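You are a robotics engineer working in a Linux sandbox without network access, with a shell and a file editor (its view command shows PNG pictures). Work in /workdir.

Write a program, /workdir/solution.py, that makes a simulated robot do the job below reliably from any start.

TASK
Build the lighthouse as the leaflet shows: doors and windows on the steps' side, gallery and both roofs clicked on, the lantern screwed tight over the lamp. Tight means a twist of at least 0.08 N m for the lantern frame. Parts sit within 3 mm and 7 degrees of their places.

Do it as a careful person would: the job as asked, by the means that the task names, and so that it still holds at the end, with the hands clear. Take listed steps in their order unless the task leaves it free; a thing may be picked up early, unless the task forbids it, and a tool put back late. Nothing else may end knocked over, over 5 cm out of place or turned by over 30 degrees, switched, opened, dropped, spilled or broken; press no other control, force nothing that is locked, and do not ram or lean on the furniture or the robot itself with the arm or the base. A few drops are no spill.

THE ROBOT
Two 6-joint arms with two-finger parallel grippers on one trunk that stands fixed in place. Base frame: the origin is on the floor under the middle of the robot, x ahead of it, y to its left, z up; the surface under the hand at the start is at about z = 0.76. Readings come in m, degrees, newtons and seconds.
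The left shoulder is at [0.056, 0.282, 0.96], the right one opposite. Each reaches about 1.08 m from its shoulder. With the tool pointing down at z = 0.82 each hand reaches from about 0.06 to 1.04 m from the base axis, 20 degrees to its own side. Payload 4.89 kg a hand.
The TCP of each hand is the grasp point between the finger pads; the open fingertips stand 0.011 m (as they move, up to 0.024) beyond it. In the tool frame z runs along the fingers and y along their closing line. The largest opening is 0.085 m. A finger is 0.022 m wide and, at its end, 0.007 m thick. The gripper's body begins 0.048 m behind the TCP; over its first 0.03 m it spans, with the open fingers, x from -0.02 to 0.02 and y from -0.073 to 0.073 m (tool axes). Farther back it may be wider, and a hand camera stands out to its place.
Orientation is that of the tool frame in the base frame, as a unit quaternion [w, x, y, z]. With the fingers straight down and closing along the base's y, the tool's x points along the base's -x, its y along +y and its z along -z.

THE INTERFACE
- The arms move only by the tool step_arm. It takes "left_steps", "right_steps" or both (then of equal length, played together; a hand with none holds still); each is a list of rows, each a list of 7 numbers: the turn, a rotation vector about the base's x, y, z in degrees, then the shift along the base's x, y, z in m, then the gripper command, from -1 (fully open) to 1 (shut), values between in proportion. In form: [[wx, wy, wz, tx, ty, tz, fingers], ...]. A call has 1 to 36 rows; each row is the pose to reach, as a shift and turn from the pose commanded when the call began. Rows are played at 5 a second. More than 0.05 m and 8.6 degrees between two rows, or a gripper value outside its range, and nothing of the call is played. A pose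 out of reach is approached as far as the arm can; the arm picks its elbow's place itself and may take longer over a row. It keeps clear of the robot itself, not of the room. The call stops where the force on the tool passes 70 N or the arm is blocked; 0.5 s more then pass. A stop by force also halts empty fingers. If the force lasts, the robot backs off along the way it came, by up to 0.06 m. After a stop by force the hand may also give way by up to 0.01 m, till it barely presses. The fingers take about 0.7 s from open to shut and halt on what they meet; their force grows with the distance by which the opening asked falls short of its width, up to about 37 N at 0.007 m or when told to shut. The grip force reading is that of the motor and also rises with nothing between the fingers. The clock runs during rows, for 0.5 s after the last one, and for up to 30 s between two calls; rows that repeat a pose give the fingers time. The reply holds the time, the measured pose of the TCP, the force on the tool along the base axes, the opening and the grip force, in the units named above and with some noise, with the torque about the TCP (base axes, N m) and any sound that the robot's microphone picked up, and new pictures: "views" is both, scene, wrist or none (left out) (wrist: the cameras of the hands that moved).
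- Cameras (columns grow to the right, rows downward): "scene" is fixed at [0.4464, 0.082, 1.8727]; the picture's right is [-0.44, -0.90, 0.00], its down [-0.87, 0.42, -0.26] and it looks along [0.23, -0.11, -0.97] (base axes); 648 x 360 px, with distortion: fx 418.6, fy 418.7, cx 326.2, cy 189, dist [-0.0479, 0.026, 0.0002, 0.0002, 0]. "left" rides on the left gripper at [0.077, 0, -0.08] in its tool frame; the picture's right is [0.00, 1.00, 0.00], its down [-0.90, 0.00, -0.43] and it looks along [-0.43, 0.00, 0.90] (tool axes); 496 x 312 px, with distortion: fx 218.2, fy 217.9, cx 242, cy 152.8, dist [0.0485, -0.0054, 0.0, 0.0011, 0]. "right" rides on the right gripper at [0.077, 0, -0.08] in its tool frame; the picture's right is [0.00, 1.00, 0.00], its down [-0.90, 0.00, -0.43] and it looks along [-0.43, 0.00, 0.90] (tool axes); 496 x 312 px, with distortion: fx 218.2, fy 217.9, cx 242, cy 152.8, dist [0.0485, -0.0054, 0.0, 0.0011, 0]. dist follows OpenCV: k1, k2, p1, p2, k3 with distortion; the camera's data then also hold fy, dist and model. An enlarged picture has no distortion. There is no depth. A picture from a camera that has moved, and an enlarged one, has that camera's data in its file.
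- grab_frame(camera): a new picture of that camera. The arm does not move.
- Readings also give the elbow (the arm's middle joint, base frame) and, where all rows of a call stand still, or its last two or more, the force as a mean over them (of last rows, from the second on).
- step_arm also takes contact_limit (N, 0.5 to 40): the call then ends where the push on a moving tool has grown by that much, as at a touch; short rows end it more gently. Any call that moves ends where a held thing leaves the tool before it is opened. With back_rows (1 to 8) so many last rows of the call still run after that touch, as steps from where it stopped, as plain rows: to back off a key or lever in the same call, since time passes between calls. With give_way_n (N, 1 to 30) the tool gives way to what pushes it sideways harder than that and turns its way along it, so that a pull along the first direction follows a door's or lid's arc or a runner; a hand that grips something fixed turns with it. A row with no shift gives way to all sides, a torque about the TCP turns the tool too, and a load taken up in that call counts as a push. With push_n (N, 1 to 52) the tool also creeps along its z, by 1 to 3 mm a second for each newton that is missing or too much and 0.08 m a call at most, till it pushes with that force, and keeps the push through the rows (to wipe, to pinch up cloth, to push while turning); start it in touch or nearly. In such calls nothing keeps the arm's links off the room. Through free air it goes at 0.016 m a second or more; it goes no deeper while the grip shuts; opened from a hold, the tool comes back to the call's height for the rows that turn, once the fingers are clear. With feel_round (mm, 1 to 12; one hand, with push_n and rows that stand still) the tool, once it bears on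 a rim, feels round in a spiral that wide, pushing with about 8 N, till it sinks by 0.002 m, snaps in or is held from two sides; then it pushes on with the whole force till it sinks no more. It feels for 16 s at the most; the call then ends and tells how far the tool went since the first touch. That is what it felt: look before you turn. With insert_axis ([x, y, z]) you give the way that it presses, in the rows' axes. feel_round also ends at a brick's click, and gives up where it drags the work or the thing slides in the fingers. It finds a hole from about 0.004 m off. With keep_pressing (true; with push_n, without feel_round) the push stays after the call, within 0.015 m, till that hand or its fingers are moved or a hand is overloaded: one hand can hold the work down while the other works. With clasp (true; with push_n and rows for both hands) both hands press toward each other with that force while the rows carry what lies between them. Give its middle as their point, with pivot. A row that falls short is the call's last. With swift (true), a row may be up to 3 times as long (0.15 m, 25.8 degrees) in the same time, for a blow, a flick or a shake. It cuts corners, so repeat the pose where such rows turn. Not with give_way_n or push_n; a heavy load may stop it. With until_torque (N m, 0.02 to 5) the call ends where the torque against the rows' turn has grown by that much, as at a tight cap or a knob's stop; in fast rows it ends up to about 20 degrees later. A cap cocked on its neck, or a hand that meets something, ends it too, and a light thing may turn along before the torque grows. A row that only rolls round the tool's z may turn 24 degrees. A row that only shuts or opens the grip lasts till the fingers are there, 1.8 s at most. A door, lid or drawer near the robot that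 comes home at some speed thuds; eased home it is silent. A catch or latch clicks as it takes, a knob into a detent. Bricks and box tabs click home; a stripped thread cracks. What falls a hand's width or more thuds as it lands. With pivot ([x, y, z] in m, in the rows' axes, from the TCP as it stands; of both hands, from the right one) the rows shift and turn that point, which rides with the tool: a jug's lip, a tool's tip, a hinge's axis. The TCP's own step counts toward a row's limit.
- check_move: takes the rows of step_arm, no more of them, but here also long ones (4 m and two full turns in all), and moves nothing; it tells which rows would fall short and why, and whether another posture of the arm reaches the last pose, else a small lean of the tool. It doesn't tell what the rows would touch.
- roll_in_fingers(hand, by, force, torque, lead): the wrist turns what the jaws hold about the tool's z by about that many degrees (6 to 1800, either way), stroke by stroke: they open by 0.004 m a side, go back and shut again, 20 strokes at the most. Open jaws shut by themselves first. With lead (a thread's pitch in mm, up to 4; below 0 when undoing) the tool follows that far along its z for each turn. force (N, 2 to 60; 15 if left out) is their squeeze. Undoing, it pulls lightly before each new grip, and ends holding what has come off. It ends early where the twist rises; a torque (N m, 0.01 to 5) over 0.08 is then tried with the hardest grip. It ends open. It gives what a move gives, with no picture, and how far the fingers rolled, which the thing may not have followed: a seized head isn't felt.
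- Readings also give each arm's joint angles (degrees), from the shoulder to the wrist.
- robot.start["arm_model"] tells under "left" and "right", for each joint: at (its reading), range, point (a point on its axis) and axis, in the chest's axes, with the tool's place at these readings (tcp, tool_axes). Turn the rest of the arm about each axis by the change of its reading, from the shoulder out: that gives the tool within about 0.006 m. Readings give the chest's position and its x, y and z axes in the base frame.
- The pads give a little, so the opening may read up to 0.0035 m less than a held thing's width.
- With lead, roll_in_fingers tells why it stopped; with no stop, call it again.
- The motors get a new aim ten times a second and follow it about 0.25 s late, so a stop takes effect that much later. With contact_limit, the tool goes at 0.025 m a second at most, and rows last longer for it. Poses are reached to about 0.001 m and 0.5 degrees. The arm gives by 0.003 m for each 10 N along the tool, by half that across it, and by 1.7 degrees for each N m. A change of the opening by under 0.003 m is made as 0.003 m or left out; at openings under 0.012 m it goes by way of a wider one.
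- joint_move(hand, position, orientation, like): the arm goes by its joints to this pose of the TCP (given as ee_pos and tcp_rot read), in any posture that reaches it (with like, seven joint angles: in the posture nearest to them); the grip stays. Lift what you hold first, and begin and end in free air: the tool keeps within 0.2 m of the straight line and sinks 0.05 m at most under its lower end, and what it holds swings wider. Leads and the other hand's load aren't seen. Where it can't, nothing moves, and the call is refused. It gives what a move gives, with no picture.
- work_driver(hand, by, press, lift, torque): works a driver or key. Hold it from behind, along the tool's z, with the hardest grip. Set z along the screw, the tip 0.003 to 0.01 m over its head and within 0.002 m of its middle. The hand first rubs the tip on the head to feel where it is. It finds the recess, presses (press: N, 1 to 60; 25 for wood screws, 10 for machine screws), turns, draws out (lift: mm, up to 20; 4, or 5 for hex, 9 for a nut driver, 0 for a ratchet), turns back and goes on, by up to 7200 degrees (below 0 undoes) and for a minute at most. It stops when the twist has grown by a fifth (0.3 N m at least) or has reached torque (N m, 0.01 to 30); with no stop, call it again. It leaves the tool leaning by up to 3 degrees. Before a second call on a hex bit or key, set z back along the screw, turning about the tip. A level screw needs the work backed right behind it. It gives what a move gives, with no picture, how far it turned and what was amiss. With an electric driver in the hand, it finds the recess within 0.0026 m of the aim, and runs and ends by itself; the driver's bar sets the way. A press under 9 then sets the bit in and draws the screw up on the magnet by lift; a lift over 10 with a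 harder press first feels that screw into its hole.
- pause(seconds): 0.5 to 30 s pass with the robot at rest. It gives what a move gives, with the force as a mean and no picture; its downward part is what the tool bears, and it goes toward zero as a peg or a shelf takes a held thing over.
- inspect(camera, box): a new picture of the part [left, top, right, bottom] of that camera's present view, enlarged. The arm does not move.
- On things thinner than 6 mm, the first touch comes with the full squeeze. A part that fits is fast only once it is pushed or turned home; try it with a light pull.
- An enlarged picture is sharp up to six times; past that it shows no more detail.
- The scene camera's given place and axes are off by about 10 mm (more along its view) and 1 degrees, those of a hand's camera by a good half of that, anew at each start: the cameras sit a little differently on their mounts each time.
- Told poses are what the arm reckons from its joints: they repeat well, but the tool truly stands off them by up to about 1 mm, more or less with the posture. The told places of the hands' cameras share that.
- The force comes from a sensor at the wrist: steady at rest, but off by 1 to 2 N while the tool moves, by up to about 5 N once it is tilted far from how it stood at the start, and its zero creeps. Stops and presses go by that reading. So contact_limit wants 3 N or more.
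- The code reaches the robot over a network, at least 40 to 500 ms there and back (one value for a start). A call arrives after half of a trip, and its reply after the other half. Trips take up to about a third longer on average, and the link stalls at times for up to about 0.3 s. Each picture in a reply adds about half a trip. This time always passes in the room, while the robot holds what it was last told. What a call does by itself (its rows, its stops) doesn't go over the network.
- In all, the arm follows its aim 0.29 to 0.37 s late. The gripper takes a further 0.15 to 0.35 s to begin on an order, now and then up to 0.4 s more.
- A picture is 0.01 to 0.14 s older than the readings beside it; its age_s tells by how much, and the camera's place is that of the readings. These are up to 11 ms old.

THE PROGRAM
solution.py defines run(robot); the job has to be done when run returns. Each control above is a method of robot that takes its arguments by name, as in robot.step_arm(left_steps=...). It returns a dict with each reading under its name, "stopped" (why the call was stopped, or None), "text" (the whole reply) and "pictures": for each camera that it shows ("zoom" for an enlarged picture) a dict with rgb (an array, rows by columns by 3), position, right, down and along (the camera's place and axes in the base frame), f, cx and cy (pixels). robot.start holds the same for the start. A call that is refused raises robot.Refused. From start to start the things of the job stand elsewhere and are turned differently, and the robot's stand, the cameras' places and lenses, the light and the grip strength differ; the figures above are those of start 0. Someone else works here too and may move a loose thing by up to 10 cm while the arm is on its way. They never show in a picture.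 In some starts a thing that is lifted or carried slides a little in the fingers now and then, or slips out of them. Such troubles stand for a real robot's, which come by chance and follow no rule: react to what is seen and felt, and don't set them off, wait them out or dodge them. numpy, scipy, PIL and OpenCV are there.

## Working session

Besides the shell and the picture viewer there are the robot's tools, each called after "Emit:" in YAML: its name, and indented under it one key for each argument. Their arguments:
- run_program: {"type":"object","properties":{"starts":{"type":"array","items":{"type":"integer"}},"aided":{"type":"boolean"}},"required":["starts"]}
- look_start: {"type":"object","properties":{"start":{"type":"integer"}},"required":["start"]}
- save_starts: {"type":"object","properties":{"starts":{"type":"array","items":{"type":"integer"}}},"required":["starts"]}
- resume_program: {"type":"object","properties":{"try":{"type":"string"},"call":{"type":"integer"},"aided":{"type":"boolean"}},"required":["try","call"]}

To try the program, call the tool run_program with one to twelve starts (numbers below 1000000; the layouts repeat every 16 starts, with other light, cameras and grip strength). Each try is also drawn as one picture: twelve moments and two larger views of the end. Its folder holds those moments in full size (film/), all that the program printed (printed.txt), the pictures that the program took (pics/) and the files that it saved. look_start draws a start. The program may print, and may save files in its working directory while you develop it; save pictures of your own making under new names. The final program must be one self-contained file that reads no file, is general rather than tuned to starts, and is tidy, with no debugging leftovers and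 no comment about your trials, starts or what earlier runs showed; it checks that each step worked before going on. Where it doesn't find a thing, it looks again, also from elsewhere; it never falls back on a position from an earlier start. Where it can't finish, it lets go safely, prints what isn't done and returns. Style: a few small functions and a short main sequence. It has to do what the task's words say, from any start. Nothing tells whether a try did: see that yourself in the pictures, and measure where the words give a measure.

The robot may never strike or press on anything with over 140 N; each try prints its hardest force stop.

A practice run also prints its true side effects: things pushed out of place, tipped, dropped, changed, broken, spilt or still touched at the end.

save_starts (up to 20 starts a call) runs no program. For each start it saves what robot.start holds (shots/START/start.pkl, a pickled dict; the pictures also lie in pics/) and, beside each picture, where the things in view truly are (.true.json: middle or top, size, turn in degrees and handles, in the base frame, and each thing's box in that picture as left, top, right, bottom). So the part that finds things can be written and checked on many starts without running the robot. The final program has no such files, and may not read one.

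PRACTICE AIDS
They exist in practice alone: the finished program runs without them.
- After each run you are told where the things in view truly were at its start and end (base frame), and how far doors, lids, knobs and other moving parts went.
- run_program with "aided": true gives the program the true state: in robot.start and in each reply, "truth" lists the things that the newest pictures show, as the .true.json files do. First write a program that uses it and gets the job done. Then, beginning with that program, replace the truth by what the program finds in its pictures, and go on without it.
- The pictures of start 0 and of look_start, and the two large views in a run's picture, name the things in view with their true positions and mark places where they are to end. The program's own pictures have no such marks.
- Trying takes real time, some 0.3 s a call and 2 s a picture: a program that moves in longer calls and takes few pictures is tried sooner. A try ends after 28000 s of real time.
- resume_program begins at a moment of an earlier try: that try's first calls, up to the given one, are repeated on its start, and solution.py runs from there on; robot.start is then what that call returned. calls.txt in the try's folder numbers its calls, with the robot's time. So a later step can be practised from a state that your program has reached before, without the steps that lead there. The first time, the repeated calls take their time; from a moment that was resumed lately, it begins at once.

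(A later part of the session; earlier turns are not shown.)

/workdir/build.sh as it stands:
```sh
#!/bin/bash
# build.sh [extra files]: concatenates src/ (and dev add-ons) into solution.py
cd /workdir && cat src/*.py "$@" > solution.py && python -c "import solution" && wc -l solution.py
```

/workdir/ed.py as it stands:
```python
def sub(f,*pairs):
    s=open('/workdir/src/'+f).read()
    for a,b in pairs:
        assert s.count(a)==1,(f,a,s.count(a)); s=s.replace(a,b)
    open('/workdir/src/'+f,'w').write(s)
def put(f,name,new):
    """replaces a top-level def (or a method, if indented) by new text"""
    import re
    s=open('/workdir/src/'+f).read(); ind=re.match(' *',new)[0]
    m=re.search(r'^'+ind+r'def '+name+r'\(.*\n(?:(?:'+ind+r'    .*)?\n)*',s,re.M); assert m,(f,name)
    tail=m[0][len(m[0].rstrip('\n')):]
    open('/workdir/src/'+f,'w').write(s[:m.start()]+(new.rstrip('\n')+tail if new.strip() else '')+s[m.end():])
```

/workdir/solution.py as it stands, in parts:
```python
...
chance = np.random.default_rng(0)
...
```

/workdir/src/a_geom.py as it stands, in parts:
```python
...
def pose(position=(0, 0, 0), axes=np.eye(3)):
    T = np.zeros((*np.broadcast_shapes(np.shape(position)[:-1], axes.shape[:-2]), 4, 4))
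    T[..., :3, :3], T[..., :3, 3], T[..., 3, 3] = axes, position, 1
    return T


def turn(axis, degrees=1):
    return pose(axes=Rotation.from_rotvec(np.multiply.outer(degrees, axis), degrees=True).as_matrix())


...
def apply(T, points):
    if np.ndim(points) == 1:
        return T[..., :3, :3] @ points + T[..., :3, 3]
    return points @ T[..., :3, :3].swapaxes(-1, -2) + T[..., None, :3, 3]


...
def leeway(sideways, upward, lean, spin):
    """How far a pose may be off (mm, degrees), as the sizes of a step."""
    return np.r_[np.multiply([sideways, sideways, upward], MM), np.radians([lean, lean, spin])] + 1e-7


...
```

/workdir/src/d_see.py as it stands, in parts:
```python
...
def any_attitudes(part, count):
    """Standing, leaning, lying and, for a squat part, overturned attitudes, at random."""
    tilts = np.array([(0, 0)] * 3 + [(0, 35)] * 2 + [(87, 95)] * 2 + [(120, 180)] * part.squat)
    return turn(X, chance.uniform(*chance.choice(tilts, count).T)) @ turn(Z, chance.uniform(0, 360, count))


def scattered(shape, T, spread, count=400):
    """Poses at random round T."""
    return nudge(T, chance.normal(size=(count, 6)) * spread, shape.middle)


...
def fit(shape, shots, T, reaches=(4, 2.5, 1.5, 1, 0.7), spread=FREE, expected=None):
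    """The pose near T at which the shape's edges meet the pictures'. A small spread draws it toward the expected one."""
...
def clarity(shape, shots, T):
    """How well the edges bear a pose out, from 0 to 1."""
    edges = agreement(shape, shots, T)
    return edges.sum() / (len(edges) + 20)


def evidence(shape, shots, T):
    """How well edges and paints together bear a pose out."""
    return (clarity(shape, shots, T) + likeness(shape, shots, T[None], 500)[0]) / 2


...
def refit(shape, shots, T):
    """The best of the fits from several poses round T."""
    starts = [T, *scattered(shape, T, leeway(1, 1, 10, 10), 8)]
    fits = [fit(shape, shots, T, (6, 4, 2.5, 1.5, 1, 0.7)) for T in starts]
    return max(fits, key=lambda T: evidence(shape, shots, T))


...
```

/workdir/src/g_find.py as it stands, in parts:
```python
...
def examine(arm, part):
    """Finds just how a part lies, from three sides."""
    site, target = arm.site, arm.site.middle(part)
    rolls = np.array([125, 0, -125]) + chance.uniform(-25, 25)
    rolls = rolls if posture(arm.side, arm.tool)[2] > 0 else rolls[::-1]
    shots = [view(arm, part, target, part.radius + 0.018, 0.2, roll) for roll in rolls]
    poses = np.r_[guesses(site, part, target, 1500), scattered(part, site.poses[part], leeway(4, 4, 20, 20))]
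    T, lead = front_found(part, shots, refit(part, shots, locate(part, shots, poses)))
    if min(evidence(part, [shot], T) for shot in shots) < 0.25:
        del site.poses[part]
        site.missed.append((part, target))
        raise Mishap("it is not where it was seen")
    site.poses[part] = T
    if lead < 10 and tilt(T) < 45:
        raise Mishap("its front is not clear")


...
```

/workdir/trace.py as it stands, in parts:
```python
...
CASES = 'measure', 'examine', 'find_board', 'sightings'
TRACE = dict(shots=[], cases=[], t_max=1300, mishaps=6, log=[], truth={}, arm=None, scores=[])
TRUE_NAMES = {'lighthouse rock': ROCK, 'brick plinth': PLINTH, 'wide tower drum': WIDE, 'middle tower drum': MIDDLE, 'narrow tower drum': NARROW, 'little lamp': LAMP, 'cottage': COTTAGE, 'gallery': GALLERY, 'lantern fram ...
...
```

View /workdir/v/a.png

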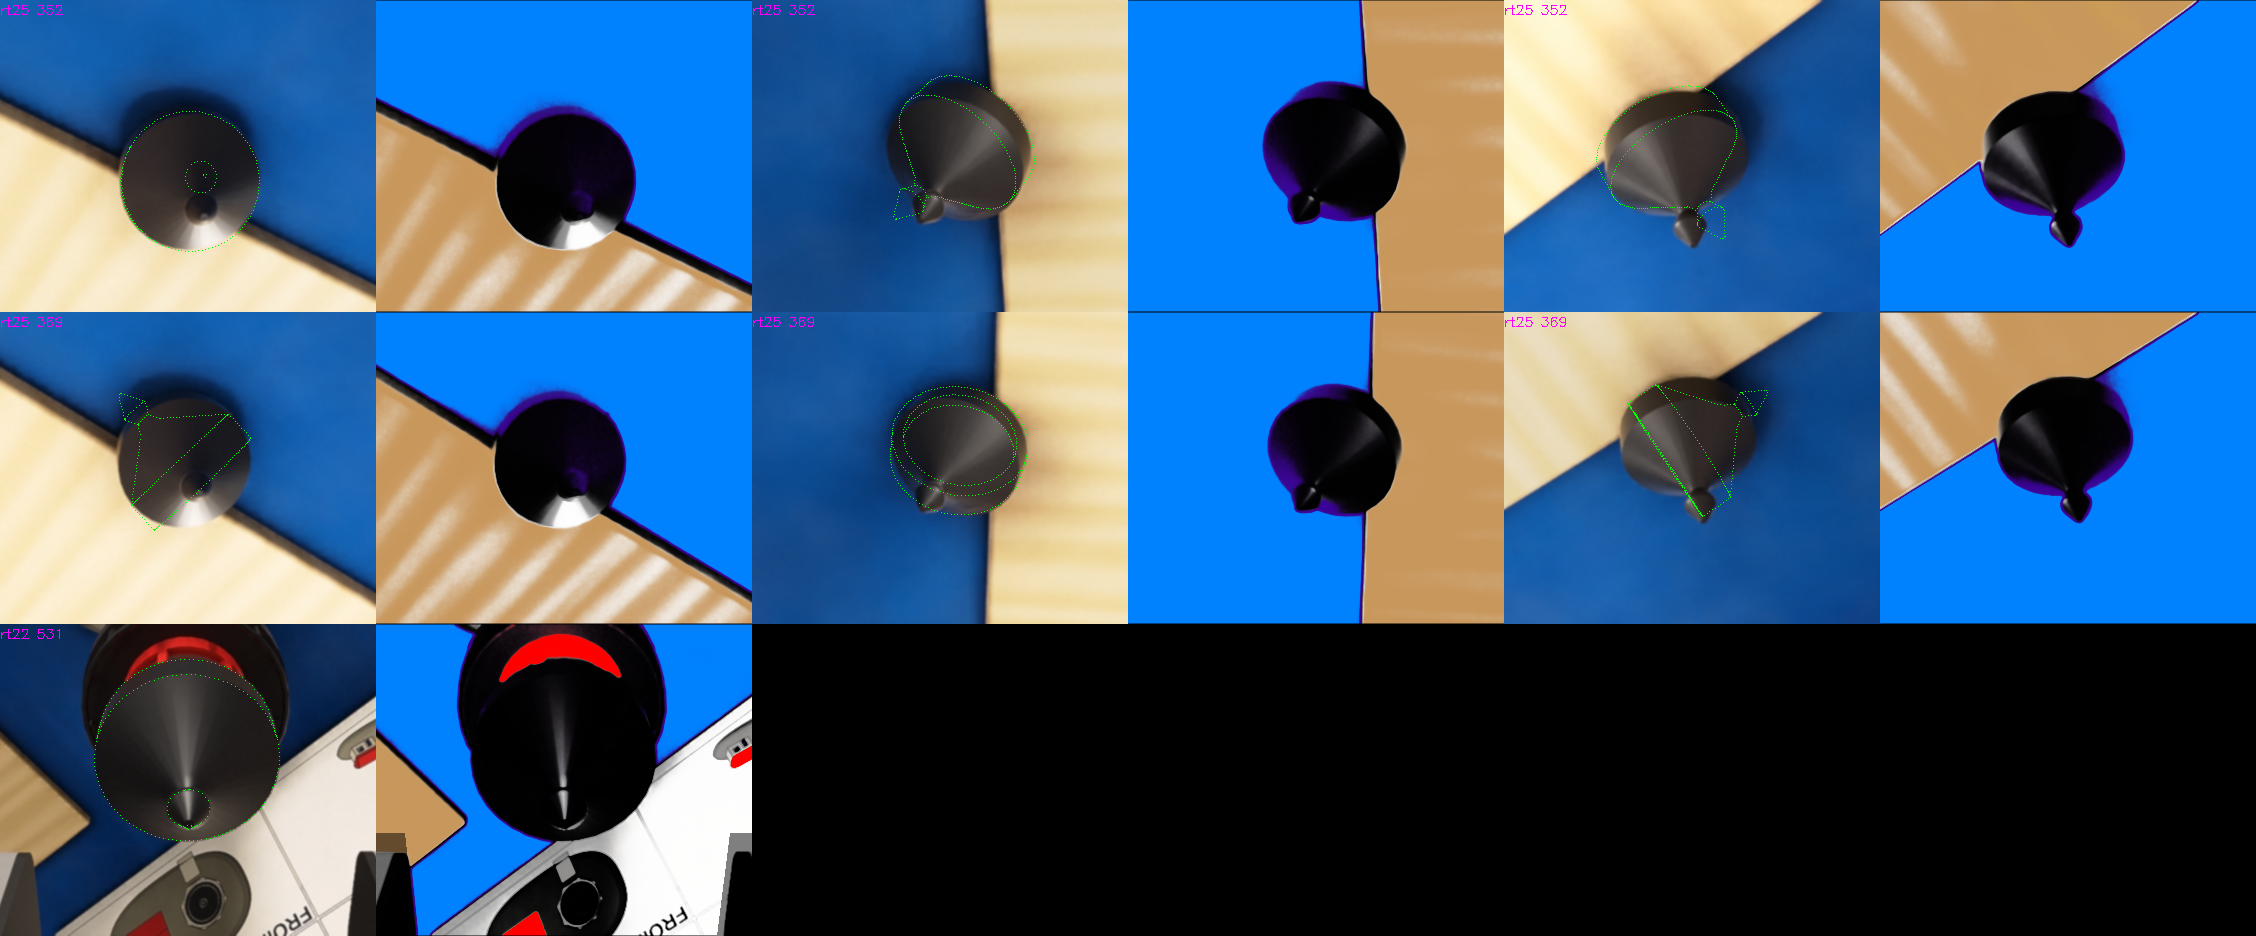

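```bash
cd /workdir && export OMP_NUM_THREADS=1 && python - <<'E'
from ed import *
put('d_see.py','refit','''def refit(part, shots, T, count=24):
    """The best of the fits from poses round T, and from other attitudes in its place."""
    centre = part.skin.mean(0)
    others = pose(apply(T, centre)) @ turn(Z, chance.uniform(0, 360, count)) @ any_attitudes(part, count) @ pose(-centre)
    for starts in (others, scattered(part, np.eye(4), leeway(1, 1, 10, 10), 8)):
        pass
''')
put('d_see.py','refit','''def refit(part, shots, T, count=24):
    """The best of the fits from T and other attitudes in its place, and then from poses round that."""
    def best_fit(*starts):
        return max((fit(part, shots, T, (6, 4, 2.5, 1.5, 1, 0.7)) for T in starts), key=lambda T: evidence(part, shots, T))

    centre, attitudes = part.skin.mean(0), turn(Z, chance.uniform(0, 360, count)) @ any_attitudes(part, count)
    T = best_fit(T, *pose(apply(T, centre)) @ attitudes @ pose(-centre))
    return best_fit(T, *scattered(part, T, leeway(1, 1, 10, 10), 8))
''')
sub('g_find.py',("    if min(evidence(part, [shot], T) for shot in shots) < 0.25:","    if clarity(part, shots, T) < 0.33 or min(evidence(part, [shot], T) for shot in shots) < 0.24:"))
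E
C=329,352,369,384; (python t_e.py pointed 014_start25:$C 014_start25:$C 014_start25:$C 014_start25:$C > o1.txt &  python t_e.py pointed,gallery 014_start{20,24,31} > o2.txt; wait); cat o1.txt o2.txt | cut -c1-140
```

```text
GOOD ok 4 25 329 pointed_r [-0.4 -0.3 -1.8] 17 17 [0.49 0.53 0.45] cl 0.64 lead inf 6s
GOOD ok 4 25 352 pointed_r [-0.2  0.  -1.8] 17 17 [0.44 0.56 0.52] cl 0.63 lead inf 6s
GOOD ok 4 25 369 pointed_r [-0.3 -0.  -1.8] 17 17 [0.44 0.57 0.55] cl 0.66 lead inf 6s
GOOD ok 4 25 384 pointed_r [-0.4  0.  -1.7] 17 17 [0.44 0.55 0.52] cl 0.65 lead inf 6s
GOOD ok 4 25 329 pointed_r [-0.4 -0.3 -1.8] 17 17 [0.5  0.54 0.45] cl 0.64 lead inf 5s
GOOD ok 4 25 352 pointed_r [-0.2  0.  -1.8] 17 17 [0.43 0.56 0.52] cl 0.63 lead inf 6s
GOOD ok 4 25 369 pointed_r [-0.3 -0.1 -1.8] 17 17 [0.43 0.57 0.56] cl 0.67 lead inf 6s
GOOD ok 4 25 384 pointed_r [-0.4  0.  -1.7] 17 17 [0.44 0.55 0.52] cl 0.65 lead inf 6s
GOOD ok 4 25 329 pointed_r [-0.4 -0.3 -1.8] 17 17 [0.49 0.54 0.45] cl 0.64 lead inf 6s
GOOD ok 4 25 352 pointed_r [-0.2  0.  -1.8] 17 17 [0.44 0.56 0.51] cl 0.63 lead inf 6s
GOOD ok 4 25 369 pointed_r [-0.3 -0.1 -1.8] 17 17 [0.44 0.57 0.55] cl 0.66 lead inf 6s
GOOD ok 4 25 384 pointed_r [-0.4  0.  -1.7] 17 17 [0.45 0.55 0.52] cl 0.65 lead inf 6s
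GOOD ok 4 25 329 pointed_r [-0.4 -0.3 -1.8] 17 17 [0.49 0.53 0.45] cl 0.63 lead inf 6s
GOOD ok 4 25 352 pointed_r [-0.2  0.  -1.8] 17 17 [0.43 0.55 0.53] cl 0.64 lead inf 6s
GOOD ok 4 25 369 pointed_r [-0.3 -0.1 -1.8] 17 17 [0.43 0.57 0.56] cl 0.66 lead inf 6s
GOOD ok 4 25 384 pointed_r [-0.4  0.  -1.7] 17 17 [0.45 0.55 0.52] cl 0.65 lead inf 6s
absent it is not 4 20 213 gallery [-112.9 -324.2   12.4] 166 0 [0.19 0.18 0.14] cl 0.10 lead inf 13s
absent it is not 4 20 233 gallery [-102.   247.7   14.7] 163 0 [0.2  0.18 0.22] cl 0.21 lead inf 13s
absent it is not 4 20 253 gallery [-124.2  208.7    8.7] 154 0 [0.21 0.2  0.2 ] cl 0.20 lead inf 13s
GOOD ok 4 20 273 gallery [-0.3  0.4 -1.6] 0 0 [0.47 0.41 0.48] cl 0.56 lead inf 13s
absent it is not 4 20 400 pointed_r [-111.9 -177.4   14.8] 103 0 [-0.07  0.4   0.21] cl 0.29 lead inf 8s
GOOD ok 4 20 420 pointed_r [ 0.5 -0.2 -1. ] 1 0 [0.54 0.48 0.54] cl 0.63 lead inf 5s
absent it is not 4 24 195 gallery [ 383.1 -415.4   16.9] 171 0 [-0.    0.1   0.13] cl 0.14 lead inf 12s
GOOD ok 4 24 207 gallery [ 0.1 -0.7 -1.8] 0 0 [0.5  0.5  0.49] cl 0.66 lead inf 13s
GOOD ok 4 24 442 pointed_r [-0.2 -0.4 -0.9] 25 25 [0.53 0.57 0.54] cl 0.70 lead inf 6s
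absent it is not 4 31 193 gallery [-161.9  360.9    2.8] 175 29 [0.23 0.15 0.2 ] cl 0.18 lead inf 13s
absent it is not 4 31 212 gallery [-144.7 -736.4  -29.1] 116 29 [0.05 0.12 0.17] cl 0.18 lead inf 13s
GOOD ok 4 31 231 gallery [-0.5 -1.4 -2.8] 29 29 [0.44 0.47 0.53] cl 0.62 lead inf 13s
GOOD ok 4 31 372 pointed_r [-0.6 -0.1 -1.5] 19 20 [0.52 0.55 0.45] cl 0.64 lead inf 5s
```

```bash
cd /workdir && export OMP_NUM_THREADS=1 && (FAST=1 python fake.py 1,6,7,13 0.01 0.003 0.01 > o1.txt 2>&1 & FAST=1 python fake.py 8,12,14,15 0.01 0.003 0.01 > o2.txt 2>&1; wait); cat o1.txt o2.txt | grep "==\|Error\|Not done" | cut -c1-200; sed -i 's/t_max=1300, mishaps=6/t_max=1700, mishaps=9/' trace.py; ./build.sh trace.py
```

```text
== 1 OK t=936 calls=342 pics=178 {'moved': 13, 'slip': 1, 'slide': 2, 'released tilted': 1} 49s
== 6 OK t=980 calls=361 pics=177 {'moved': 12, 'slip': 1, 'slide': 2} 50s
== 7 OK t=1165 calls=441 pics=216 {'moved': 15, 'slide': 1, 'slip': 3, 'LIMIT': 1} 66s
Not done: lamp, lantern frame, pointed roof.
== 13 BAD ['lamp', 'lantern frame', 'pointed roof'] t=842 calls=288 pics=183 {'moved': 22, 'slide': 2, 'touch': 1, 'released tilted': 2} 45s
== 8 OK t=793 calls=307 pics=135 {'slide': 1, 'moved': 4} 34s
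== 12 OK t=728 calls=275 pics=129 {'moved': 4, 'slide': 2} 28s
== 14 OK t=1096 calls=381 pics=218 {'moved': 18, 'slide': 2, 'touch': 1, 'released tilted': 1} 53s
== 15 OK t=808 calls=299 pics=155 {'slide': 3, 'unguarded contact': 1, 'moved': 10, 'slip': 2, 'released tilted': 1} 38s
1414 solution.py
```

```bash
cd /workdir && grep -B3 -A3 "LIMIT [-0-9]\|world.*touch\|world.*unguarded" o1.txt o2.txt | cut -c1-170
```

```text
o1.txt-The lantern frame: it is not where it was seen.
o1.txt-   [world 804s] moved lantern frame
o1.txt-   [world 804s] moved lantern frame
o1.txt:   [world 999s] LIMIT -65.02728817137957 0.8231601687017435
o1.txt-   [world 1060s] slip pointed roof 0.00011459665254114654 [ 0.73 -0.07  0.76]
o1.txt-The pointed roof: it slipped out of the fingers.
o1.txt-   [world 1098s] moved pointed roof
--
o1.txt-   [world 574s] moved lamp
o1.txt-The lamp: it is not where it was seen.
o1.txt-   [world 605s] moved lamp
o1.txt:   [world 605s] touch lamp
o1.txt-The lamp: something was in the way.
o1.txt-   [world 652s] released tilted lamp 89.95152217577063
o1.txt-   [world 659s] moved lamp
--
o2.txt-   [world 444s] moved narrow drum
o2.txt-The narrow drum: it is not where it was seen.
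o2.txt-   [world 525s] moved pointed roof
o2.txt:   [world 535s] touch pointed roof
o2.txt-The gallery: something was in the way.
o2.txt-   [world 551s] moved gallery
o2.txt-The gallery: it is not where it was seen.
--
o2.txt-The lighthouse is built.
o2.txt-== 14 OK t=1096 calls=381 pics=218 {'moved': 18, 'slide': 2, 'touch': 1, 'released tilted': 1} 53s
o2.txt-   [world 97s] slide cottage
o2.txt:   [world 100s] unguarded contact cottage
o2.txt-   [world 124s] moved cottage roof
o2.txt-The cottage roof: it is not where it was seen.
o2.txt-   [world 160s] slip cottage roof 0.00011459665254114654 [ 0.63 -0.42  0.77]
```

Emit:
run_program:
  starts: [33,34,35,37,38,39,40,42,43,44,45,46]
  aided: true

```text
start 33: the program ran to its end; ended at 1076 s after 402 calls; force stops 0; side effects: none; picture: runs/015_start33/film.png
truly, at the start (base frame, m): lighthouse rock middle [0.637, -0.028, 0.778], turned 178.0 degrees; brick plinth middle [0.672, 0.366, 0.79], turned 129.0 degrees; wide tower drum middle [0.628, 0.141, 0.801], turned 105.0 degrees; middle tower drum middle [0.565, 0.226, 0.801], turned 53.0 degrees; narrow tower drum middle [0.457, 0.317, 0.778], turned -76.0 degrees; little lamp middle [0.678, -0.196, 0.787], turned -52.0 degrees; cottage middle [0.63, -0.209, 0.788], turned -81.0 degrees; gallery middle [0.535, -0.139, 0.778], turned 92.0 degrees; lantern frame middle [0.595, -0.35, 0.787], turned 61.0 degrees; pointed lantern roof middle [0.643, -0.455, 0.787], turned 95.0 degrees; cottage roof middle [0.507, -0.408, 0.781], turned 115.0 degrees; striped menu card middle [0.827, -0.454, 0.799], turned -121.0 degrees; lighthouse parts board middle [0.615, -0.305, 0.764], turned -90.0 degrees; wrapped lifebuoy biscuit middle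 [0.844, -0.587, 0.831], turned -119.0 degrees; wrapped whale biscuit middle [0.904, -0.485, 0.831], turned -119.0 degrees; wrapped lifebuoy biscuit middle [0.845, -0.586, 0.813], turned -122.0 degrees
truly, at the end (base frame, m): lighthouse rock middle [0.637, -0.028, 0.778], turned 178.0 degrees; brick plinth middle [0.677, -0.031, 0.805], turned 175.0 degrees; wide tower drum middle [0.677, -0.031, 0.846], turned 179.0 degrees; middle tower drum middle [0.677, -0.03, 0.898], turned 178.0 degrees; narrow tower drum middle [0.677, -0.03, 0.949], turned 177.0 degrees; little lamp middle [0.676, -0.03, 1.002], turned 3.0 degrees; cottage middle [0.592, -0.027, 0.803], turned 178.0 degrees; gallery middle [0.677, -0.03, 0.983], turned 56.0 degrees; lantern frame middle [0.677, -0.03, 1.008], turned 34.0 degrees; pointed lantern roof middle [0.677, -0.03, 1.038], turned -147.0 degrees; cottage roof middle [0.592, -0.027, 0.827], turned 178.0 degrees; lighthouse parts board middle [0.615, -0.305, 0.764], turned -90.0 degrees; lighthouse parts board middle [0.626, 0.27, 0.764], turned -95.0 degrees; side plate middle [0.58, 0.74, 0.77], turned -90.0 degrees; side plate middle [0.58, -0.74, 0.77], turned -90.0 degrees; wrapped whale biscuit middle [0.797, 0.547, 0.813], turned -54.0 degrees
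The cottage: it is not where it was seen.
The lighthouse is built.

start 34: the program ran to its end; ended at 865 s after 345 calls; force stops 0; side effects: none; picture: runs/015_start34/film.png
truly, at the start (base frame, m): lighthouse rock middle [0.684, 0.013, 0.778], turned 1.0 degrees; brick plinth middle [0.535, 0.199, 0.787], turned 141.0 degrees; wide tower drum middle [0.612, 0.466, 0.801], turned 100.0 degrees; middle tower drum middle [0.702, 0.37, 0.801], turned -35.0 degrees; narrow tower drum middle [0.563, 0.295, 0.8], turned 40.0 degrees; little lamp middle [0.567, -0.301, 0.787], turned 138.0 degrees; cottage middle [0.705, -0.317, 0.788], turned -3.0 degrees; gallery middle [0.657, -0.117, 0.782], turned 92.0 degrees; lantern frame middle [0.538, -0.347, 0.787], turned -33.0 degrees; pointed lantern roof middle [0.653, -0.231, 0.787], turned -118.0 degrees; cottage roof middle [0.623, -0.395, 0.781], turned -6.0 degrees; lighthouse parts board middle [0.646, -0.262, 0.764], turned -93.0 degrees; lighthouse parts board middle [0.664, 0.35, 0.764], turned -88.0 degrees; striped menu card middle [0.877, -0.404, 0.799], turned -121.0 degrees; striped menu card middle [0.894, 0.406, 0.802], turned -55.0 degrees; leaflet middle [0.93, 0.03, 0.893], turned -90.0 degrees
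truly, at the end (base frame, m): lighthouse rock middle [0.684, 0.013, 0.778], turned 1.0 degrees; brick plinth middle [0.644, 0.014, 0.805], turned -1.0 degrees; wide tower drum middle [0.644, 0.014, 0.846], turned 3.0 degrees; middle tower drum middle [0.645, 0.014, 0.898], turned 3.0 degrees; narrow tower drum middle [0.645, 0.014, 0.949], turned 0.0 degrees; cottage middle [0.729, 0.017, 0.803], turned 1.0 degrees; gallery middle [0.645, 0.014, 0.983], turned 128.0 degrees; lantern frame middle [0.645, 0.014, 1.008], turned 22.0 degrees; pointed lantern roof middle [0.645, 0.014, 1.038], turned 14.0 degrees; cottage roof middle [0.729, 0.017, 0.827], turned 1.0 degrees; lighthouse parts board middle [0.664, 0.35, 0.764], turned -88.0 degrees; side plate middle [0.63, -0.69, 0.77], turned -90.0 degrees; lighthouse parts board middle [0.646, -0.262, 0.764], turned -93.0 degrees
The lighthouse is built.

start 35: the program ran to its end; ended at 1131 s after 426 calls; force stops 0; side effects: none; picture: runs/015_start35/film.png
truly, at the start (base frame, m): lighthouse rock middle [0.772, -0.071, 0.778], turned -95.0 degrees; brick plinth middle [0.726, 0.297, 0.79], turned -16.0 degrees; wide tower drum middle [0.714, 0.09, 0.798], turned -123.0 degrees; middle tower drum middle [0.762, 0.191, 0.801], turned 109.0 degrees; narrow tower drum middle [0.739, 0.465, 0.778], turned -2.0 degrees; little lamp middle [0.6, -0.483, 0.787], turned -89.0 degrees; cottage middle [0.801, -0.446, 0.788], turned 168.0 degrees; gallery middle [0.593, -0.283, 0.782], turned -74.0 degrees; lantern frame middle [0.695, -0.245, 0.787], turned -103.0 degrees; pointed lantern roof middle [0.805, -0.329, 0.787], turned -34.0 degrees; cottage roof middle [0.582, -0.403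, 0.78], turned 1.0 degrees; lighthouse parts board middle [0.71, -0.361, 0.764], turned -90.0 degrees; lighthouse parts board middle [0.737, 0.259, 0.764], turned -89.0 degrees; striped menu card middle [0.927, -0.504, 0.799], turned -121.0 degrees
truly, at the end (base frame, m): lighthouse rock middle [0.772, -0.071, 0.778], turned -95.0 degrees; brick plinth middle [0.777, -0.031, 0.805], turned -97.0 degrees; wide tower drum middle [0.777, -0.031, 0.846], turned -95.0 degrees; middle tower drum middle [0.778, -0.031, 0.898], turned -95.0 degrees; narrow tower drum middle [0.778, -0.032, 0.949], turned -95.0 degrees; cottage middle [0.77, -0.116, 0.803], turned -95.0 degrees; gallery middle [0.778, -0.032, 0.983], turned -48.0 degrees; lantern frame middle [0.778, -0.032, 1.008], turned -100.0 degrees; pointed lantern roof middle [0.778, -0.032, 1.038], turned -56.0 degrees; cottage roof middle [0.77, -0.116, 0.827], turned -96.0 degrees; lighthouse parts board middle [0.71, -0.361, 0.764], turned -90.0 degrees; side plate middle [0.68, 0.69, 0.77], turned -90.0 degrees
The wide drum: it is not where it was seen.
The lantern frame: it slipped out of the fingers.
The lantern frame: it is not where it was seen.
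The lighthouse is built.

start 37: the program ran to its end; ended at 1048 s after 389 calls; force stops 0; side effects: none; picture: runs/015_start37/film.png
truly, at the start (base frame, m): lighthouse rock middle [0.685, -0.012, 0.778], turned 92.0 degrees; brick plinth middle [0.668, 0.405, 0.79], turned 92.0 degrees; wide tower drum middle [0.683, 0.171, 0.801], turned -20.0 degrees; middle tower drum middle [0.592, 0.41, 0.801], turned -41.0 degrees; narrow tower drum middle [0.629, 0.316, 0.8], turned 171.0 degrees; little lamp middle [0.549, -0.2, 0.787], turned -180.0 degrees; cottage middle [0.752, -0.447, 0.788], turned -88.0 degrees; gallery middle [0.664, -0.219, 0.782], turned -162.0 degrees; lantern frame middle [0.748, -0.19, 0.787], turned 95.0 degrees; pointed lantern roof middle [0.744, -0.289, 0.787], turned 118.0 degrees; cottage roof middle [0.633, -0.414, 0.781], turned 112.0 degrees; lighthouse parts board middle [0.643, 0.288, 0.764], turned -91.0 degrees; lighthouse parts board middle [0.653, -0.311, 0.764], turned -88.0 degrees; striped menu card middle [0.877, -0.454, 0.799], turned -121.0 degrees; striped menu card middle [0.894, 0.356, 0.802], turned -55.0 degrees; leaflet middle [0.93, -0.02, 0.893], turned -90.0 degrees
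truly, at the end (base frame, m): lighthouse rock middle [0.685, -0.012, 0.778], turned 92.0 degrees; brick plinth middle [0.685, -0.052, 0.805], turned 92.0 degrees; wide tower drum middle [0.685, -0.052, 0.846], turned 93.0 degrees; middle tower drum middle [0.684, -0.051, 0.898], turned 93.0 degrees; narrow tower drum middle [0.684, -0.051, 0.949], turned 91.0 degrees; cottage middle [0.683, 0.032, 0.803], turned 93.0 degrees; gallery middle [0.684, -0.051, 0.983], turned -143.0 degrees; lantern frame middle [0.684, -0.051, 1.008], turned 42.0 degrees; pointed lantern roof middle [0.684, -0.051, 1.038], turned -175.0 degrees; cottage roof middle [0.683, 0.032, 0.827], turned 92.0 degrees; lighthouse parts board middle [0.653, -0.311, 0.764], turned -88.0 degrees; lighthouse parts board middle [0.643, 0.288, 0.764], turned -91.0 degrees; side plate middle [0.63, 0.74, 0.77], turned -90.0 degrees; side plate middle [0.63, -0.74, 0.77], turned -90.0 degrees
The plinth: it slipped out of the fingers.
The narrow drum: it slipped out of the fingers.
The lighthouse is built.

start 38: the program ran to its end; ended at 1122 s after 400 calls; force stops 0; side effects: none; picture: runs/015_start38/film.png
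truly, at the start (base frame, m): lighthouse rock middle [0.705, 0.14, 0.778], turned -158.0 degrees; brick plinth middle [0.749, 0.485, 0.79], turned -36.0 degrees; wide tower drum middle [0.675, 0.391, 0.801], turned -178.0 degrees; middle tower drum middle [0.751, 0.587, 0.801], turned -23.0 degrees; narrow tower drum middle [0.619, 0.248, 0.778], turned -8.0 degrees; little lamp middle [0.706, -0.3, 0.787], turned -63.0 degrees; cottage middle [0.586, -0.112, 0.786], turned 70.0 degrees; gallery middle [0.72, -0.032, 0.782], turned -167.0 degrees; lantern frame middle [0.802, -0.037, 0.787], turned -93.0 degrees; pointed lantern roof middle [0.802, -0.106, 0.787], turned -161.0 degrees; cottage roof middle [0.632, -0.252, 0.781], turned 173.0 degrees; lighthouse parts board middle [0.728, 0.447, 0.764], turned -94.0 degrees; lighthouse parts board middle [0.715, -0.155, 0.764], turned -90.0 degrees; leaflet middle [0.98, 0.13, 0.893], turned -90.0 degrees; striped menu card middle [0.944, 0.506, 0.802], turned -55.0 degrees
truly, at the end (base frame, m): lighthouse rock middle [0.705, 0.14, 0.778], turned -158.0 degrees; brick plinth middle [0.742, 0.153, 0.805], turned -159.0 degrees; wide tower drum middle [0.742, 0.153, 0.846], turned -157.0 degrees; middle tower drum middle [0.743, 0.153, 0.898], turned -157.0 degrees; narrow tower drum middle [0.743, 0.153, 0.949], turned -160.0 degrees; cottage middle [0.665, 0.121, 0.803], turned -157.0 degrees; gallery middle [0.743, 0.153, 0.983], turned -170.0 degrees; lantern frame middle [0.743, 0.153, 1.008], turned -87.0 degrees; pointed lantern roof middle [0.743, 0.153, 1.038], turned -172.0 degrees; cottage roof middle [0.665, 0.121, 0.827], turned -158.0 degrees; side plate middle [0.68, -0.59, 0.77], turned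 -90.0 degrees; lighthouse parts board middle [0.728, 0.447, 0.764], turned -94.0 degrees
The narrow drum: it slipped out of the fingers.
The lighthouse is built.

start 39: the program ran to its end; ended at 1556 s after 597 calls; force stops 0; side effects: none; picture: runs/015_start39/film.png
truly, at the start (base frame, m): lighthouse rock middle [0.817, -0.048, 0.778], turned -93.0 degrees; brick plinth middle [0.788, 0.364, 0.79], turned 101.0 degrees; wide tower drum middle [0.783, 0.158, 0.801], turned -81.0 degrees; middle tower drum middle [0.686, 0.178, 0.801], turned -140.0 degrees; narrow tower drum middle [0.764, 0.273, 0.8], turned 61.0 degrees; little lamp middle [0.778, -0.309, 0.787], turned -155.0 degrees; cottage middle [0.632, -0.445, 0.787], turned -171.0 degrees; gallery middle [0.802, -0.222, 0.782], turned -139.0 degrees; lantern frame middle [0.837, -0.549, 0.776], turned -7.0 degrees; pointed lantern roof middle [0.643, -0.271, 0.787], turned 96.0 degrees; cottage roof middle [0.732, -0.406, 0.781], turned 166.0 degrees; lighthouse parts board middle [0.757, -0.36, 0.764], turned -88.0 degrees; lighthouse parts board middle [0.738, 0.285, 0.764], turned -90.0 degrees; striped menu card middle [0.977, -0.504, 0.799], turned -121.0 degrees
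truly, at the end (base frame, m): lighthouse rock middle [0.817, -0.048, 0.778], turned -93.0 degrees; brick plinth middle [0.821, -0.008, 0.805], turned -95.0 degrees; wide tower drum middle [0.821, -0.008, 0.846], turned -93.0 degrees; middle tower drum middle [0.821, -0.008, 0.898], turned -92.0 degrees; narrow tower drum middle [0.821, -0.008, 0.949], turned -96.0 degrees; little lamp middle [0.821, -0.009, 1.002], turned 151.0 degrees; cottage middle [0.816, -0.093, 0.803], turned -93.0 degrees; gallery middle [0.821, -0.008, 0.983], turned -151.0 degrees; lantern frame middle [0.821, -0.008, 1.008], turned 39.0 degrees; pointed lantern roof middle [0.821, -0.008, 1.038], turned 118.0 degrees; cottage roof middle [0.816, -0.093, 0.827], turned 87.0 degrees
The plinth: it is not where it was seen.
The lantern frame: it slipped out of the fingers.
The lantern frame: it is not where it was seen.
The lantern frame: it is not where it was seen.
The lantern frame: it slipped out of the fingers.
The lantern frame: it slipped out of the fingers.
The lantern frame: it slipped out of the fingers.
The lighthouse is built.

start 40: the program ran to its end; ended at 951 s after 354 calls; force stops 0; side effects: none; picture: runs/015_start40/film.png
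truly, at the start (base frame, m): lighthouse rock middle [0.666, 0.152, 0.778], turned -92.0 degrees; brick plinth middle [0.637, 0.455, 0.79], turned 115.0 degrees; wide tower drum middle [0.539, 0.402, 0.801], turned -133.0 degrees; middle tower drum middle [0.617, 0.551, 0.801], turned -53.0 degrees; narrow tower drum middle [0.523, 0.324, 0.8], turned -70.0 degrees; little lamp middle [0.559, -0.126, 0.787], turned 168.0 degrees; cottage middle [0.571, -0.306, 0.788], turned 156.0 degrees; gallery middle [0.66, -0.289, 0.782], turned 18.0 degrees; lantern frame middle [0.581, -0.044, 0.787], turned -30.0 degrees; pointed lantern roof middle [0.643, 0.01, 0.785], turned 93.0 degrees; cottage roof middle [0.526, -0.201, 0.781], turned 23.0 degrees; lighthouse parts board middle [0.59, -0.154, 0.764], turned -90.0 degrees; lighthouse parts board middle [0.6, 0.436, 0.764], turned -86.0 degrees; leaflet middle [0.88, 0.13, 0.893], turned -90.0 degrees; striped menu card middle [0.844, 0.506, 0.802], turned -55.0 degrees; striped menu card middle [0.827, -0.304, 0.799], turned -121.0 degrees
truly, at the end (base frame, m): lighthouse rock middle [0.666, 0.152, 0.778], turned -92.0 degrees; brick plinth middle [0.669, 0.192, 0.805], turned -95.0 degrees; wide tower drum middle [0.669, 0.192, 0.846], turned -91.0 degrees; middle tower drum middle [0.669, 0.192, 0.898], turned -91.0 degrees; narrow tower drum middle [0.669, 0.192, 0.949], turned -94.0 degrees; cottage middle [0.667, 0.107, 0.803], turned -92.0 degrees; gallery middle [0.669, 0.192, 0.983], turned 43.0 degrees; lantern frame middle [0.669, 0.192, 1.008], turned -73.0 degrees; pointed lantern roof middle [0.669, 0.192, 1.038], turned -135.0 degrees; cottage roof middle [0.667, 0.107, 0.827], turned -92.0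 degrees; lighthouse parts board middle [0.6, 0.436, 0.764], turned -86.0 degrees; side plate middle [0.58, -0.59, 0.77], turned -90.0 degrees
The lighthouse is built.

start 42: the program ran to its end; ended at 905 s after 350 calls; force stops 0; side effects: none; picture: runs/015_start42/film.png
truly, at the start (base frame, m): lighthouse rock middle [0.633, 0.125, 0.778], turned 2.0 degrees; brick plinth middle [0.637, 0.556, 0.79], turned -97.0 degrees; wide tower drum middle [0.602, 0.302, 0.801], turned 8.0 degrees; middle tower drum middle [0.51, 0.511, 0.801], turned 90.0 degrees; narrow tower drum middle [0.578, 0.375, 0.8], turned -57.0 degrees; little lamp middle [0.511, -0.099, 0.787], turned -132.0 degrees; cottage middle [0.666, -0.209, 0.788], turned 1.0 degrees; gallery middle [0.503, -0.008, 0.782], turned -114.0 degrees; lantern frame middle [0.631, -0.037, 0.787], turned 165.0 degrees; pointed lantern roof middle [0.585, -0.322, 0.784], turned 87.0 degrees; cottage roof middle [0.579, -0.15, 0.781], turned -45.0 degrees; lighthouse parts board middle [0.605, 0.404, 0.764], turned -94.0 degrees; lighthouse parts board middle [0.615, -0.155, 0.764], turned -90.0 degrees; striped menu card middle [0.844, 0.506, 0.802], turned -55.0 degrees; wrapped whale biscuit middle [0.869, 0.601, 0.831], turned -53.0 degrees; wrapped sailboat biscuit middle [0.936, 0.503, 0.831], turned -54.0 degrees
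truly, at the end (base frame, m): lighthouse rock middle [0.633, 0.125, 0.778], turned 2.0 degrees; brick plinth middle [0.594, 0.126, 0.805], turned 1.0 degrees; wide tower drum middle [0.594, 0.126, 0.846], turned 4.0 degrees; middle tower drum middle [0.593, 0.126, 0.898], turned 5.0 degrees; narrow tower drum middle [0.593, 0.126, 0.949], turned 1.0 degrees; gallery middle [0.593, 0.126, 0.983], turned -59.0 degrees; lantern frame middle [0.593, 0.126, 1.008], turned 151.0 degrees; pointed lantern roof middle [0.593, 0.126, 1.038], turned 164.0 degrees; cottage roof middle [0.679, 0.128, 0.827], turned 2.0 degrees; side plate middle [0.58, -0.59, 0.77], turned -90.0 degrees; lighthouse parts board middle [0.605, 0.404, 0.764], turned -94.0 degrees
The wide drum: it is not where it was seen.
The lighthouse is built.

start 43: the program ran to its end; ended at 1125 s after 400 calls; force stops 0; side effects: none; picture: runs/015_start43/film.png
truly, at the start (base frame, m): lighthouse rock middle [0.72, 0.091, 0.778], turned -13.0 degrees; brick plinth middle [0.638, 0.479, 0.79], turned 162.0 degrees; wide tower drum middle [0.769, 0.301, 0.801], turned -113.0 degrees; middle tower drum middle [0.627, 0.374, 0.801], turned 101.0 degrees; narrow tower drum middle [0.653, 0.265, 0.8], turned 143.0 degrees; little lamp middle [0.617, -0.254, 0.787], turned -4.0 degrees; cottage middle [0.723, -0.368, 0.788], turned 110.0 degrees; gallery middle [0.723, -0.092, 0.782], turned 47.0 degrees; lantern frame middle [0.803, -0.104, 0.787], turned -176.0 degrees; pointed lantern roof middle [0.704, -0.21, 0.787], turned 132.0 degrees; cottage roof middle [0.622, -0.312, 0.781], turned -2.0 degrees; lighthouse parts board middle [0.7, -0.23, 0.764], turned -88.0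 degrees; lighthouse parts board middle [0.72, 0.388, 0.764], turned -88.0 degrees; striped menu card middle [0.927, -0.354, 0.799], turned -121.0 degrees; wrapped lifebuoy biscuit middle [0.944, -0.487, 0.831], turned -119.0 degrees
truly, at the end (base frame, m): lighthouse rock middle [0.72, 0.091, 0.778], turned -13.0 degrees; brick plinth middle [0.681, 0.102, 0.805], turned -15.0 degrees; wide tower drum middle [0.681, 0.102, 0.846], turned -12.0 degrees; middle tower drum middle [0.681, 0.101, 0.898], turned -12.0 degrees; narrow tower drum middle [0.682, 0.101, 0.949], turned -14.0 degrees; cottage middle [0.764, 0.083, 0.803], turned -12.0 degrees; gallery middle [0.682, 0.101, 0.983], turned 26.0 degrees; lantern frame middle [0.682, 0.101, 1.008], turned -164.0 degrees; pointed lantern roof middle [0.682, 0.101, 1.038], turned -175.0 degrees; cottage roof middle [0.764, 0.083, 0.827], turned -13.0 degrees; side plate middle [0.68, -0.64, 0.77], turned -90.0 degrees; lighthouse parts board middle [0.72, 0.388, 0.764], turned -88.0 degrees
The lantern frame: it slipped out of the fingers.
The lantern frame: it is not where it was seen.
The lighthouse is built.

start 44: the program ran to its end; ended at 1288 s after 462 calls; force stops 0; side effects: none; picture: runs/015_start44/film.png
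truly, at the start (base frame, m): lighthouse rock middle [0.77, 0.033, 0.778], turned -89.0 degrees; brick plinth middle [0.761, 0.406, 0.79], turned 121.0 degrees; wide tower drum middle [0.752, 0.281, 0.801], turned -4.0 degrees; middle tower drum middle [0.641, 0.182, 0.801], turned 169.0 degrees; narrow tower drum middle [0.596, 0.329, 0.8], turned -3.0 degrees; little lamp middle [0.829, -0.171, 0.787], turned 127.0 degrees; cottage middle [0.668, -0.316, 0.788], turned -83.0 degrees; gallery middle [0.758, -0.143, 0.78], turned 167.0 degrees; lantern frame middle [0.644, -0.205, 0.787], turned 39.0 degrees; pointed lantern roof middle [0.735, -0.305, 0.787], turned -63.0 degrees; cottage roof middle [0.597, -0.297, 0.781], turned -76.0 degrees; lighthouse parts board middle [0.715, -0.305, 0.764], turned -90.0 degrees; lighthouse parts board middle [0.715, 0.305, 0.764], turned -90.0 degrees; striped menu card middle [0.927, -0.454, 0.799], turned -121.0 degrees
truly, at the end (base frame, m): lighthouse rock middle [0.77, 0.033, 0.778], turned -89.0 degrees; brick plinth middle [0.771, 0.073, 0.805], turned -93.0 degrees; wide tower drum middle [0.771, 0.073, 0.846], turned -89.0 degrees; middle tower drum middle [0.771, 0.073, 0.898], turned -89.0 degrees; narrow tower drum middle [0.771, 0.073, 0.949], turned -93.0 degrees; little lamp middle [0.772, 0.073, 1.002], turned 120.0 degrees; cottage middle [0.773, -0.012, 0.803], turned -90.0 degrees; gallery middle [0.771, 0.073, 0.983], turned 94.0 degrees; lantern frame middle [0.771, 0.073, 1.008], turned 46.0 degrees; pointed lantern roof middle [0.771, 0.073, 1.038], turned -51.0 degrees; cottage roof middle [0.773, -0.012, 0.827], turned -89.0 degrees; lighthouse parts board middle [0.715, 0.305, 0.764],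 turned -90.0 degrees; lighthouse parts board middle [0.715, -0.305, 0.764], turned -90.0 degrees
The lantern frame: it slipped out of the fingers.
The lantern frame: it is not where it was seen.
The lantern frame: it is not where it was seen.
The lantern frame: it is not where it was seen.
The lantern frame: it is not where it was seen.
The lighthouse is built.

start 45: the program ran to its end; ended at 1253 s after 413 calls; force stops 0; side effects: none; picture: runs/015_start45/film.png
truly, at the start (base frame, m): lighthouse rock middle [0.646, 0.005, 0.778], turned -62.0 degrees; brick plinth middle [0.574, 0.44, 0.79], turned -1.0 degrees; wide tower drum middle [0.651, 0.171, 0.801], turned -91.0 degrees; middle tower drum middle [0.562, 0.367, 0.801], turned 3.0 degrees; narrow tower drum middle [0.673, 0.313, 0.8], turned 146.0 degrees; little lamp middle [0.812, -0.279, 0.768], turned -90.0 degrees; cottage middle [0.704, -0.441, 0.788], turned 31.0 degrees; gallery middle [0.679, -0.183, 0.782], turned -173.0 degrees; lantern frame middle [0.724, -0.248, 0.787], turned -153.0 degrees; pointed lantern roof middle [0.757, -0.178, 0.787], turned 41.0 degrees; cottage roof middle [0.549, -0.368, 0.781], turned -99.0 degrees; lighthouse parts board middle [0.652, 0.309, 0.764], turned -88.0 degrees; lighthouse parts board middle [0.665, -0.305, 0.764], turned -90.0 degrees; striped menu card middle [0.894, 0.356, 0.802], turned -55.0 degrees; striped menu card middle [0.877, -0.454, 0.799], turned -121.0 degrees; leaflet middle [0.93, -0.02, 0.893], turned -90.0 degrees
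truly, at the end (base frame, m): lighthouse rock middle [0.646, 0.005, 0.778], turned -62.0 degrees; brick plinth middle [0.629, 0.041, 0.805], turned -64.0 degrees; wide tower drum middle [0.629, 0.041, 0.846], turned -62.0 degrees; middle tower drum middle [0.629, 0.042, 0.898], turned -62.0 degrees; narrow tower drum middle [0.629, 0.042, 0.949], turned -65.0 degrees; little lamp middle [0.628, 0.041, 1.002], turned 19.0 degrees; cottage middle [0.669, -0.033, 0.803], turned -62.0 degrees; gallery middle [0.629, 0.042, 0.983], turned -151.0 degrees; lantern frame middle [0.629, 0.042, 1.008], turned 8.0 degrees; pointed lantern roof middle [0.629, 0.042, 1.038], turned 67.0 degrees; cottage roof middle [0.669, -0.033, 0.827], turned -62.0 degrees; lighthouse parts board middle [0.652, 0.309, 0.764], turned -88.0 degrees; lighthouse parts board middle [0.665, -0.305, 0.764], turned -90.0 degrees; side plate middle [0.63, 0.74, 0.77], turned -90.0 degrees; side plate middle [0.63, -0.74, 0.77], turned -90.0 degrees
The plinth: its front is not clear.
The gallery: it is not where it was seen.
The lighthouse is built.

start 46: the program ran to its end; ended at 1077 s after 395 calls; force stops 0; side effects: none; picture: runs/015_start46/film.png
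truly, at the start (base frame, m): lighthouse rock middle [0.728, -0.049, 0.778], turned 46.0 degrees; brick plinth middle [0.754, 0.407, 0.79], turned -98.0 degrees; wide tower drum middle [0.607, 0.291, 0.801], turned -68.0 degrees; middle tower drum middle [0.619, 0.374, 0.801], turned 30.0 degrees; narrow tower drum middle [0.599, 0.208, 0.8], turned -178.0 degrees; little lamp middle [0.567, -0.479, 0.768], turned 90.0 degrees; cottage middle [0.729, -0.376, 0.788], turned 6.0 degrees; gallery middle [0.75, -0.292, 0.782], turned -23.0 degrees; lantern frame middle [0.624, -0.231, 0.787], turned 140.0 degrees; pointed lantern roof middle [0.641, -0.386, 0.787], turned 41.0 degrees; cottage roof middle [0.69, -0.492, 0.781], turned 124.0 degrees; lighthouse parts board middle [0.715, 0.255, 0.764], turned -90.0 degrees; striped menu card middle [0.944, 0.306, 0.802], turned -55.0 degrees; wrapped whale biscuit middle [0.969, 0.401, 0.831], turned -53.0 degrees; wrapped lifebuoy biscuit middle [0.966, 0.4, 0.813], turned -55.0 degrees; lighthouse parts board middle [0.714, -0.351, 0.764], turned -90.0 degrees
truly, at the end (base frame, m): lighthouse rock middle [0.728, -0.049, 0.778], turned 46.0 degrees; brick plinth middle [0.699, -0.076, 0.805], turned 44.0 degrees; wide tower drum middle [0.699, -0.076, 0.846], turned 48.0 degrees; middle tower drum middle [0.699, -0.077, 0.898], turned 48.0 degrees; narrow tower drum middle [0.699, -0.077, 0.949], turned 46.0 degrees; little lamp middle [0.699, -0.077, 1.002], turned -76.0 degrees; cottage middle [0.758, -0.016, 0.803], turned 46.0 degrees; gallery middle [0.699, -0.077, 0.983], turned 60.0 degrees; lantern frame middle [0.699, -0.077, 1.008], turned 62.0 degrees; pointed lantern roof middle [0.699, -0.077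, 1.038], turned 54.0 degrees; cottage roof middle [0.758, -0.016, 0.827], turned 46.0 degrees; lighthouse parts board middle [0.714, -0.351, 0.764], turned -90.0 degrees; side plate middle [0.68, 0.69, 0.77], turned -90.0 degrees
The gallery: it is not where it was seen.
The lighthouse is built.
```

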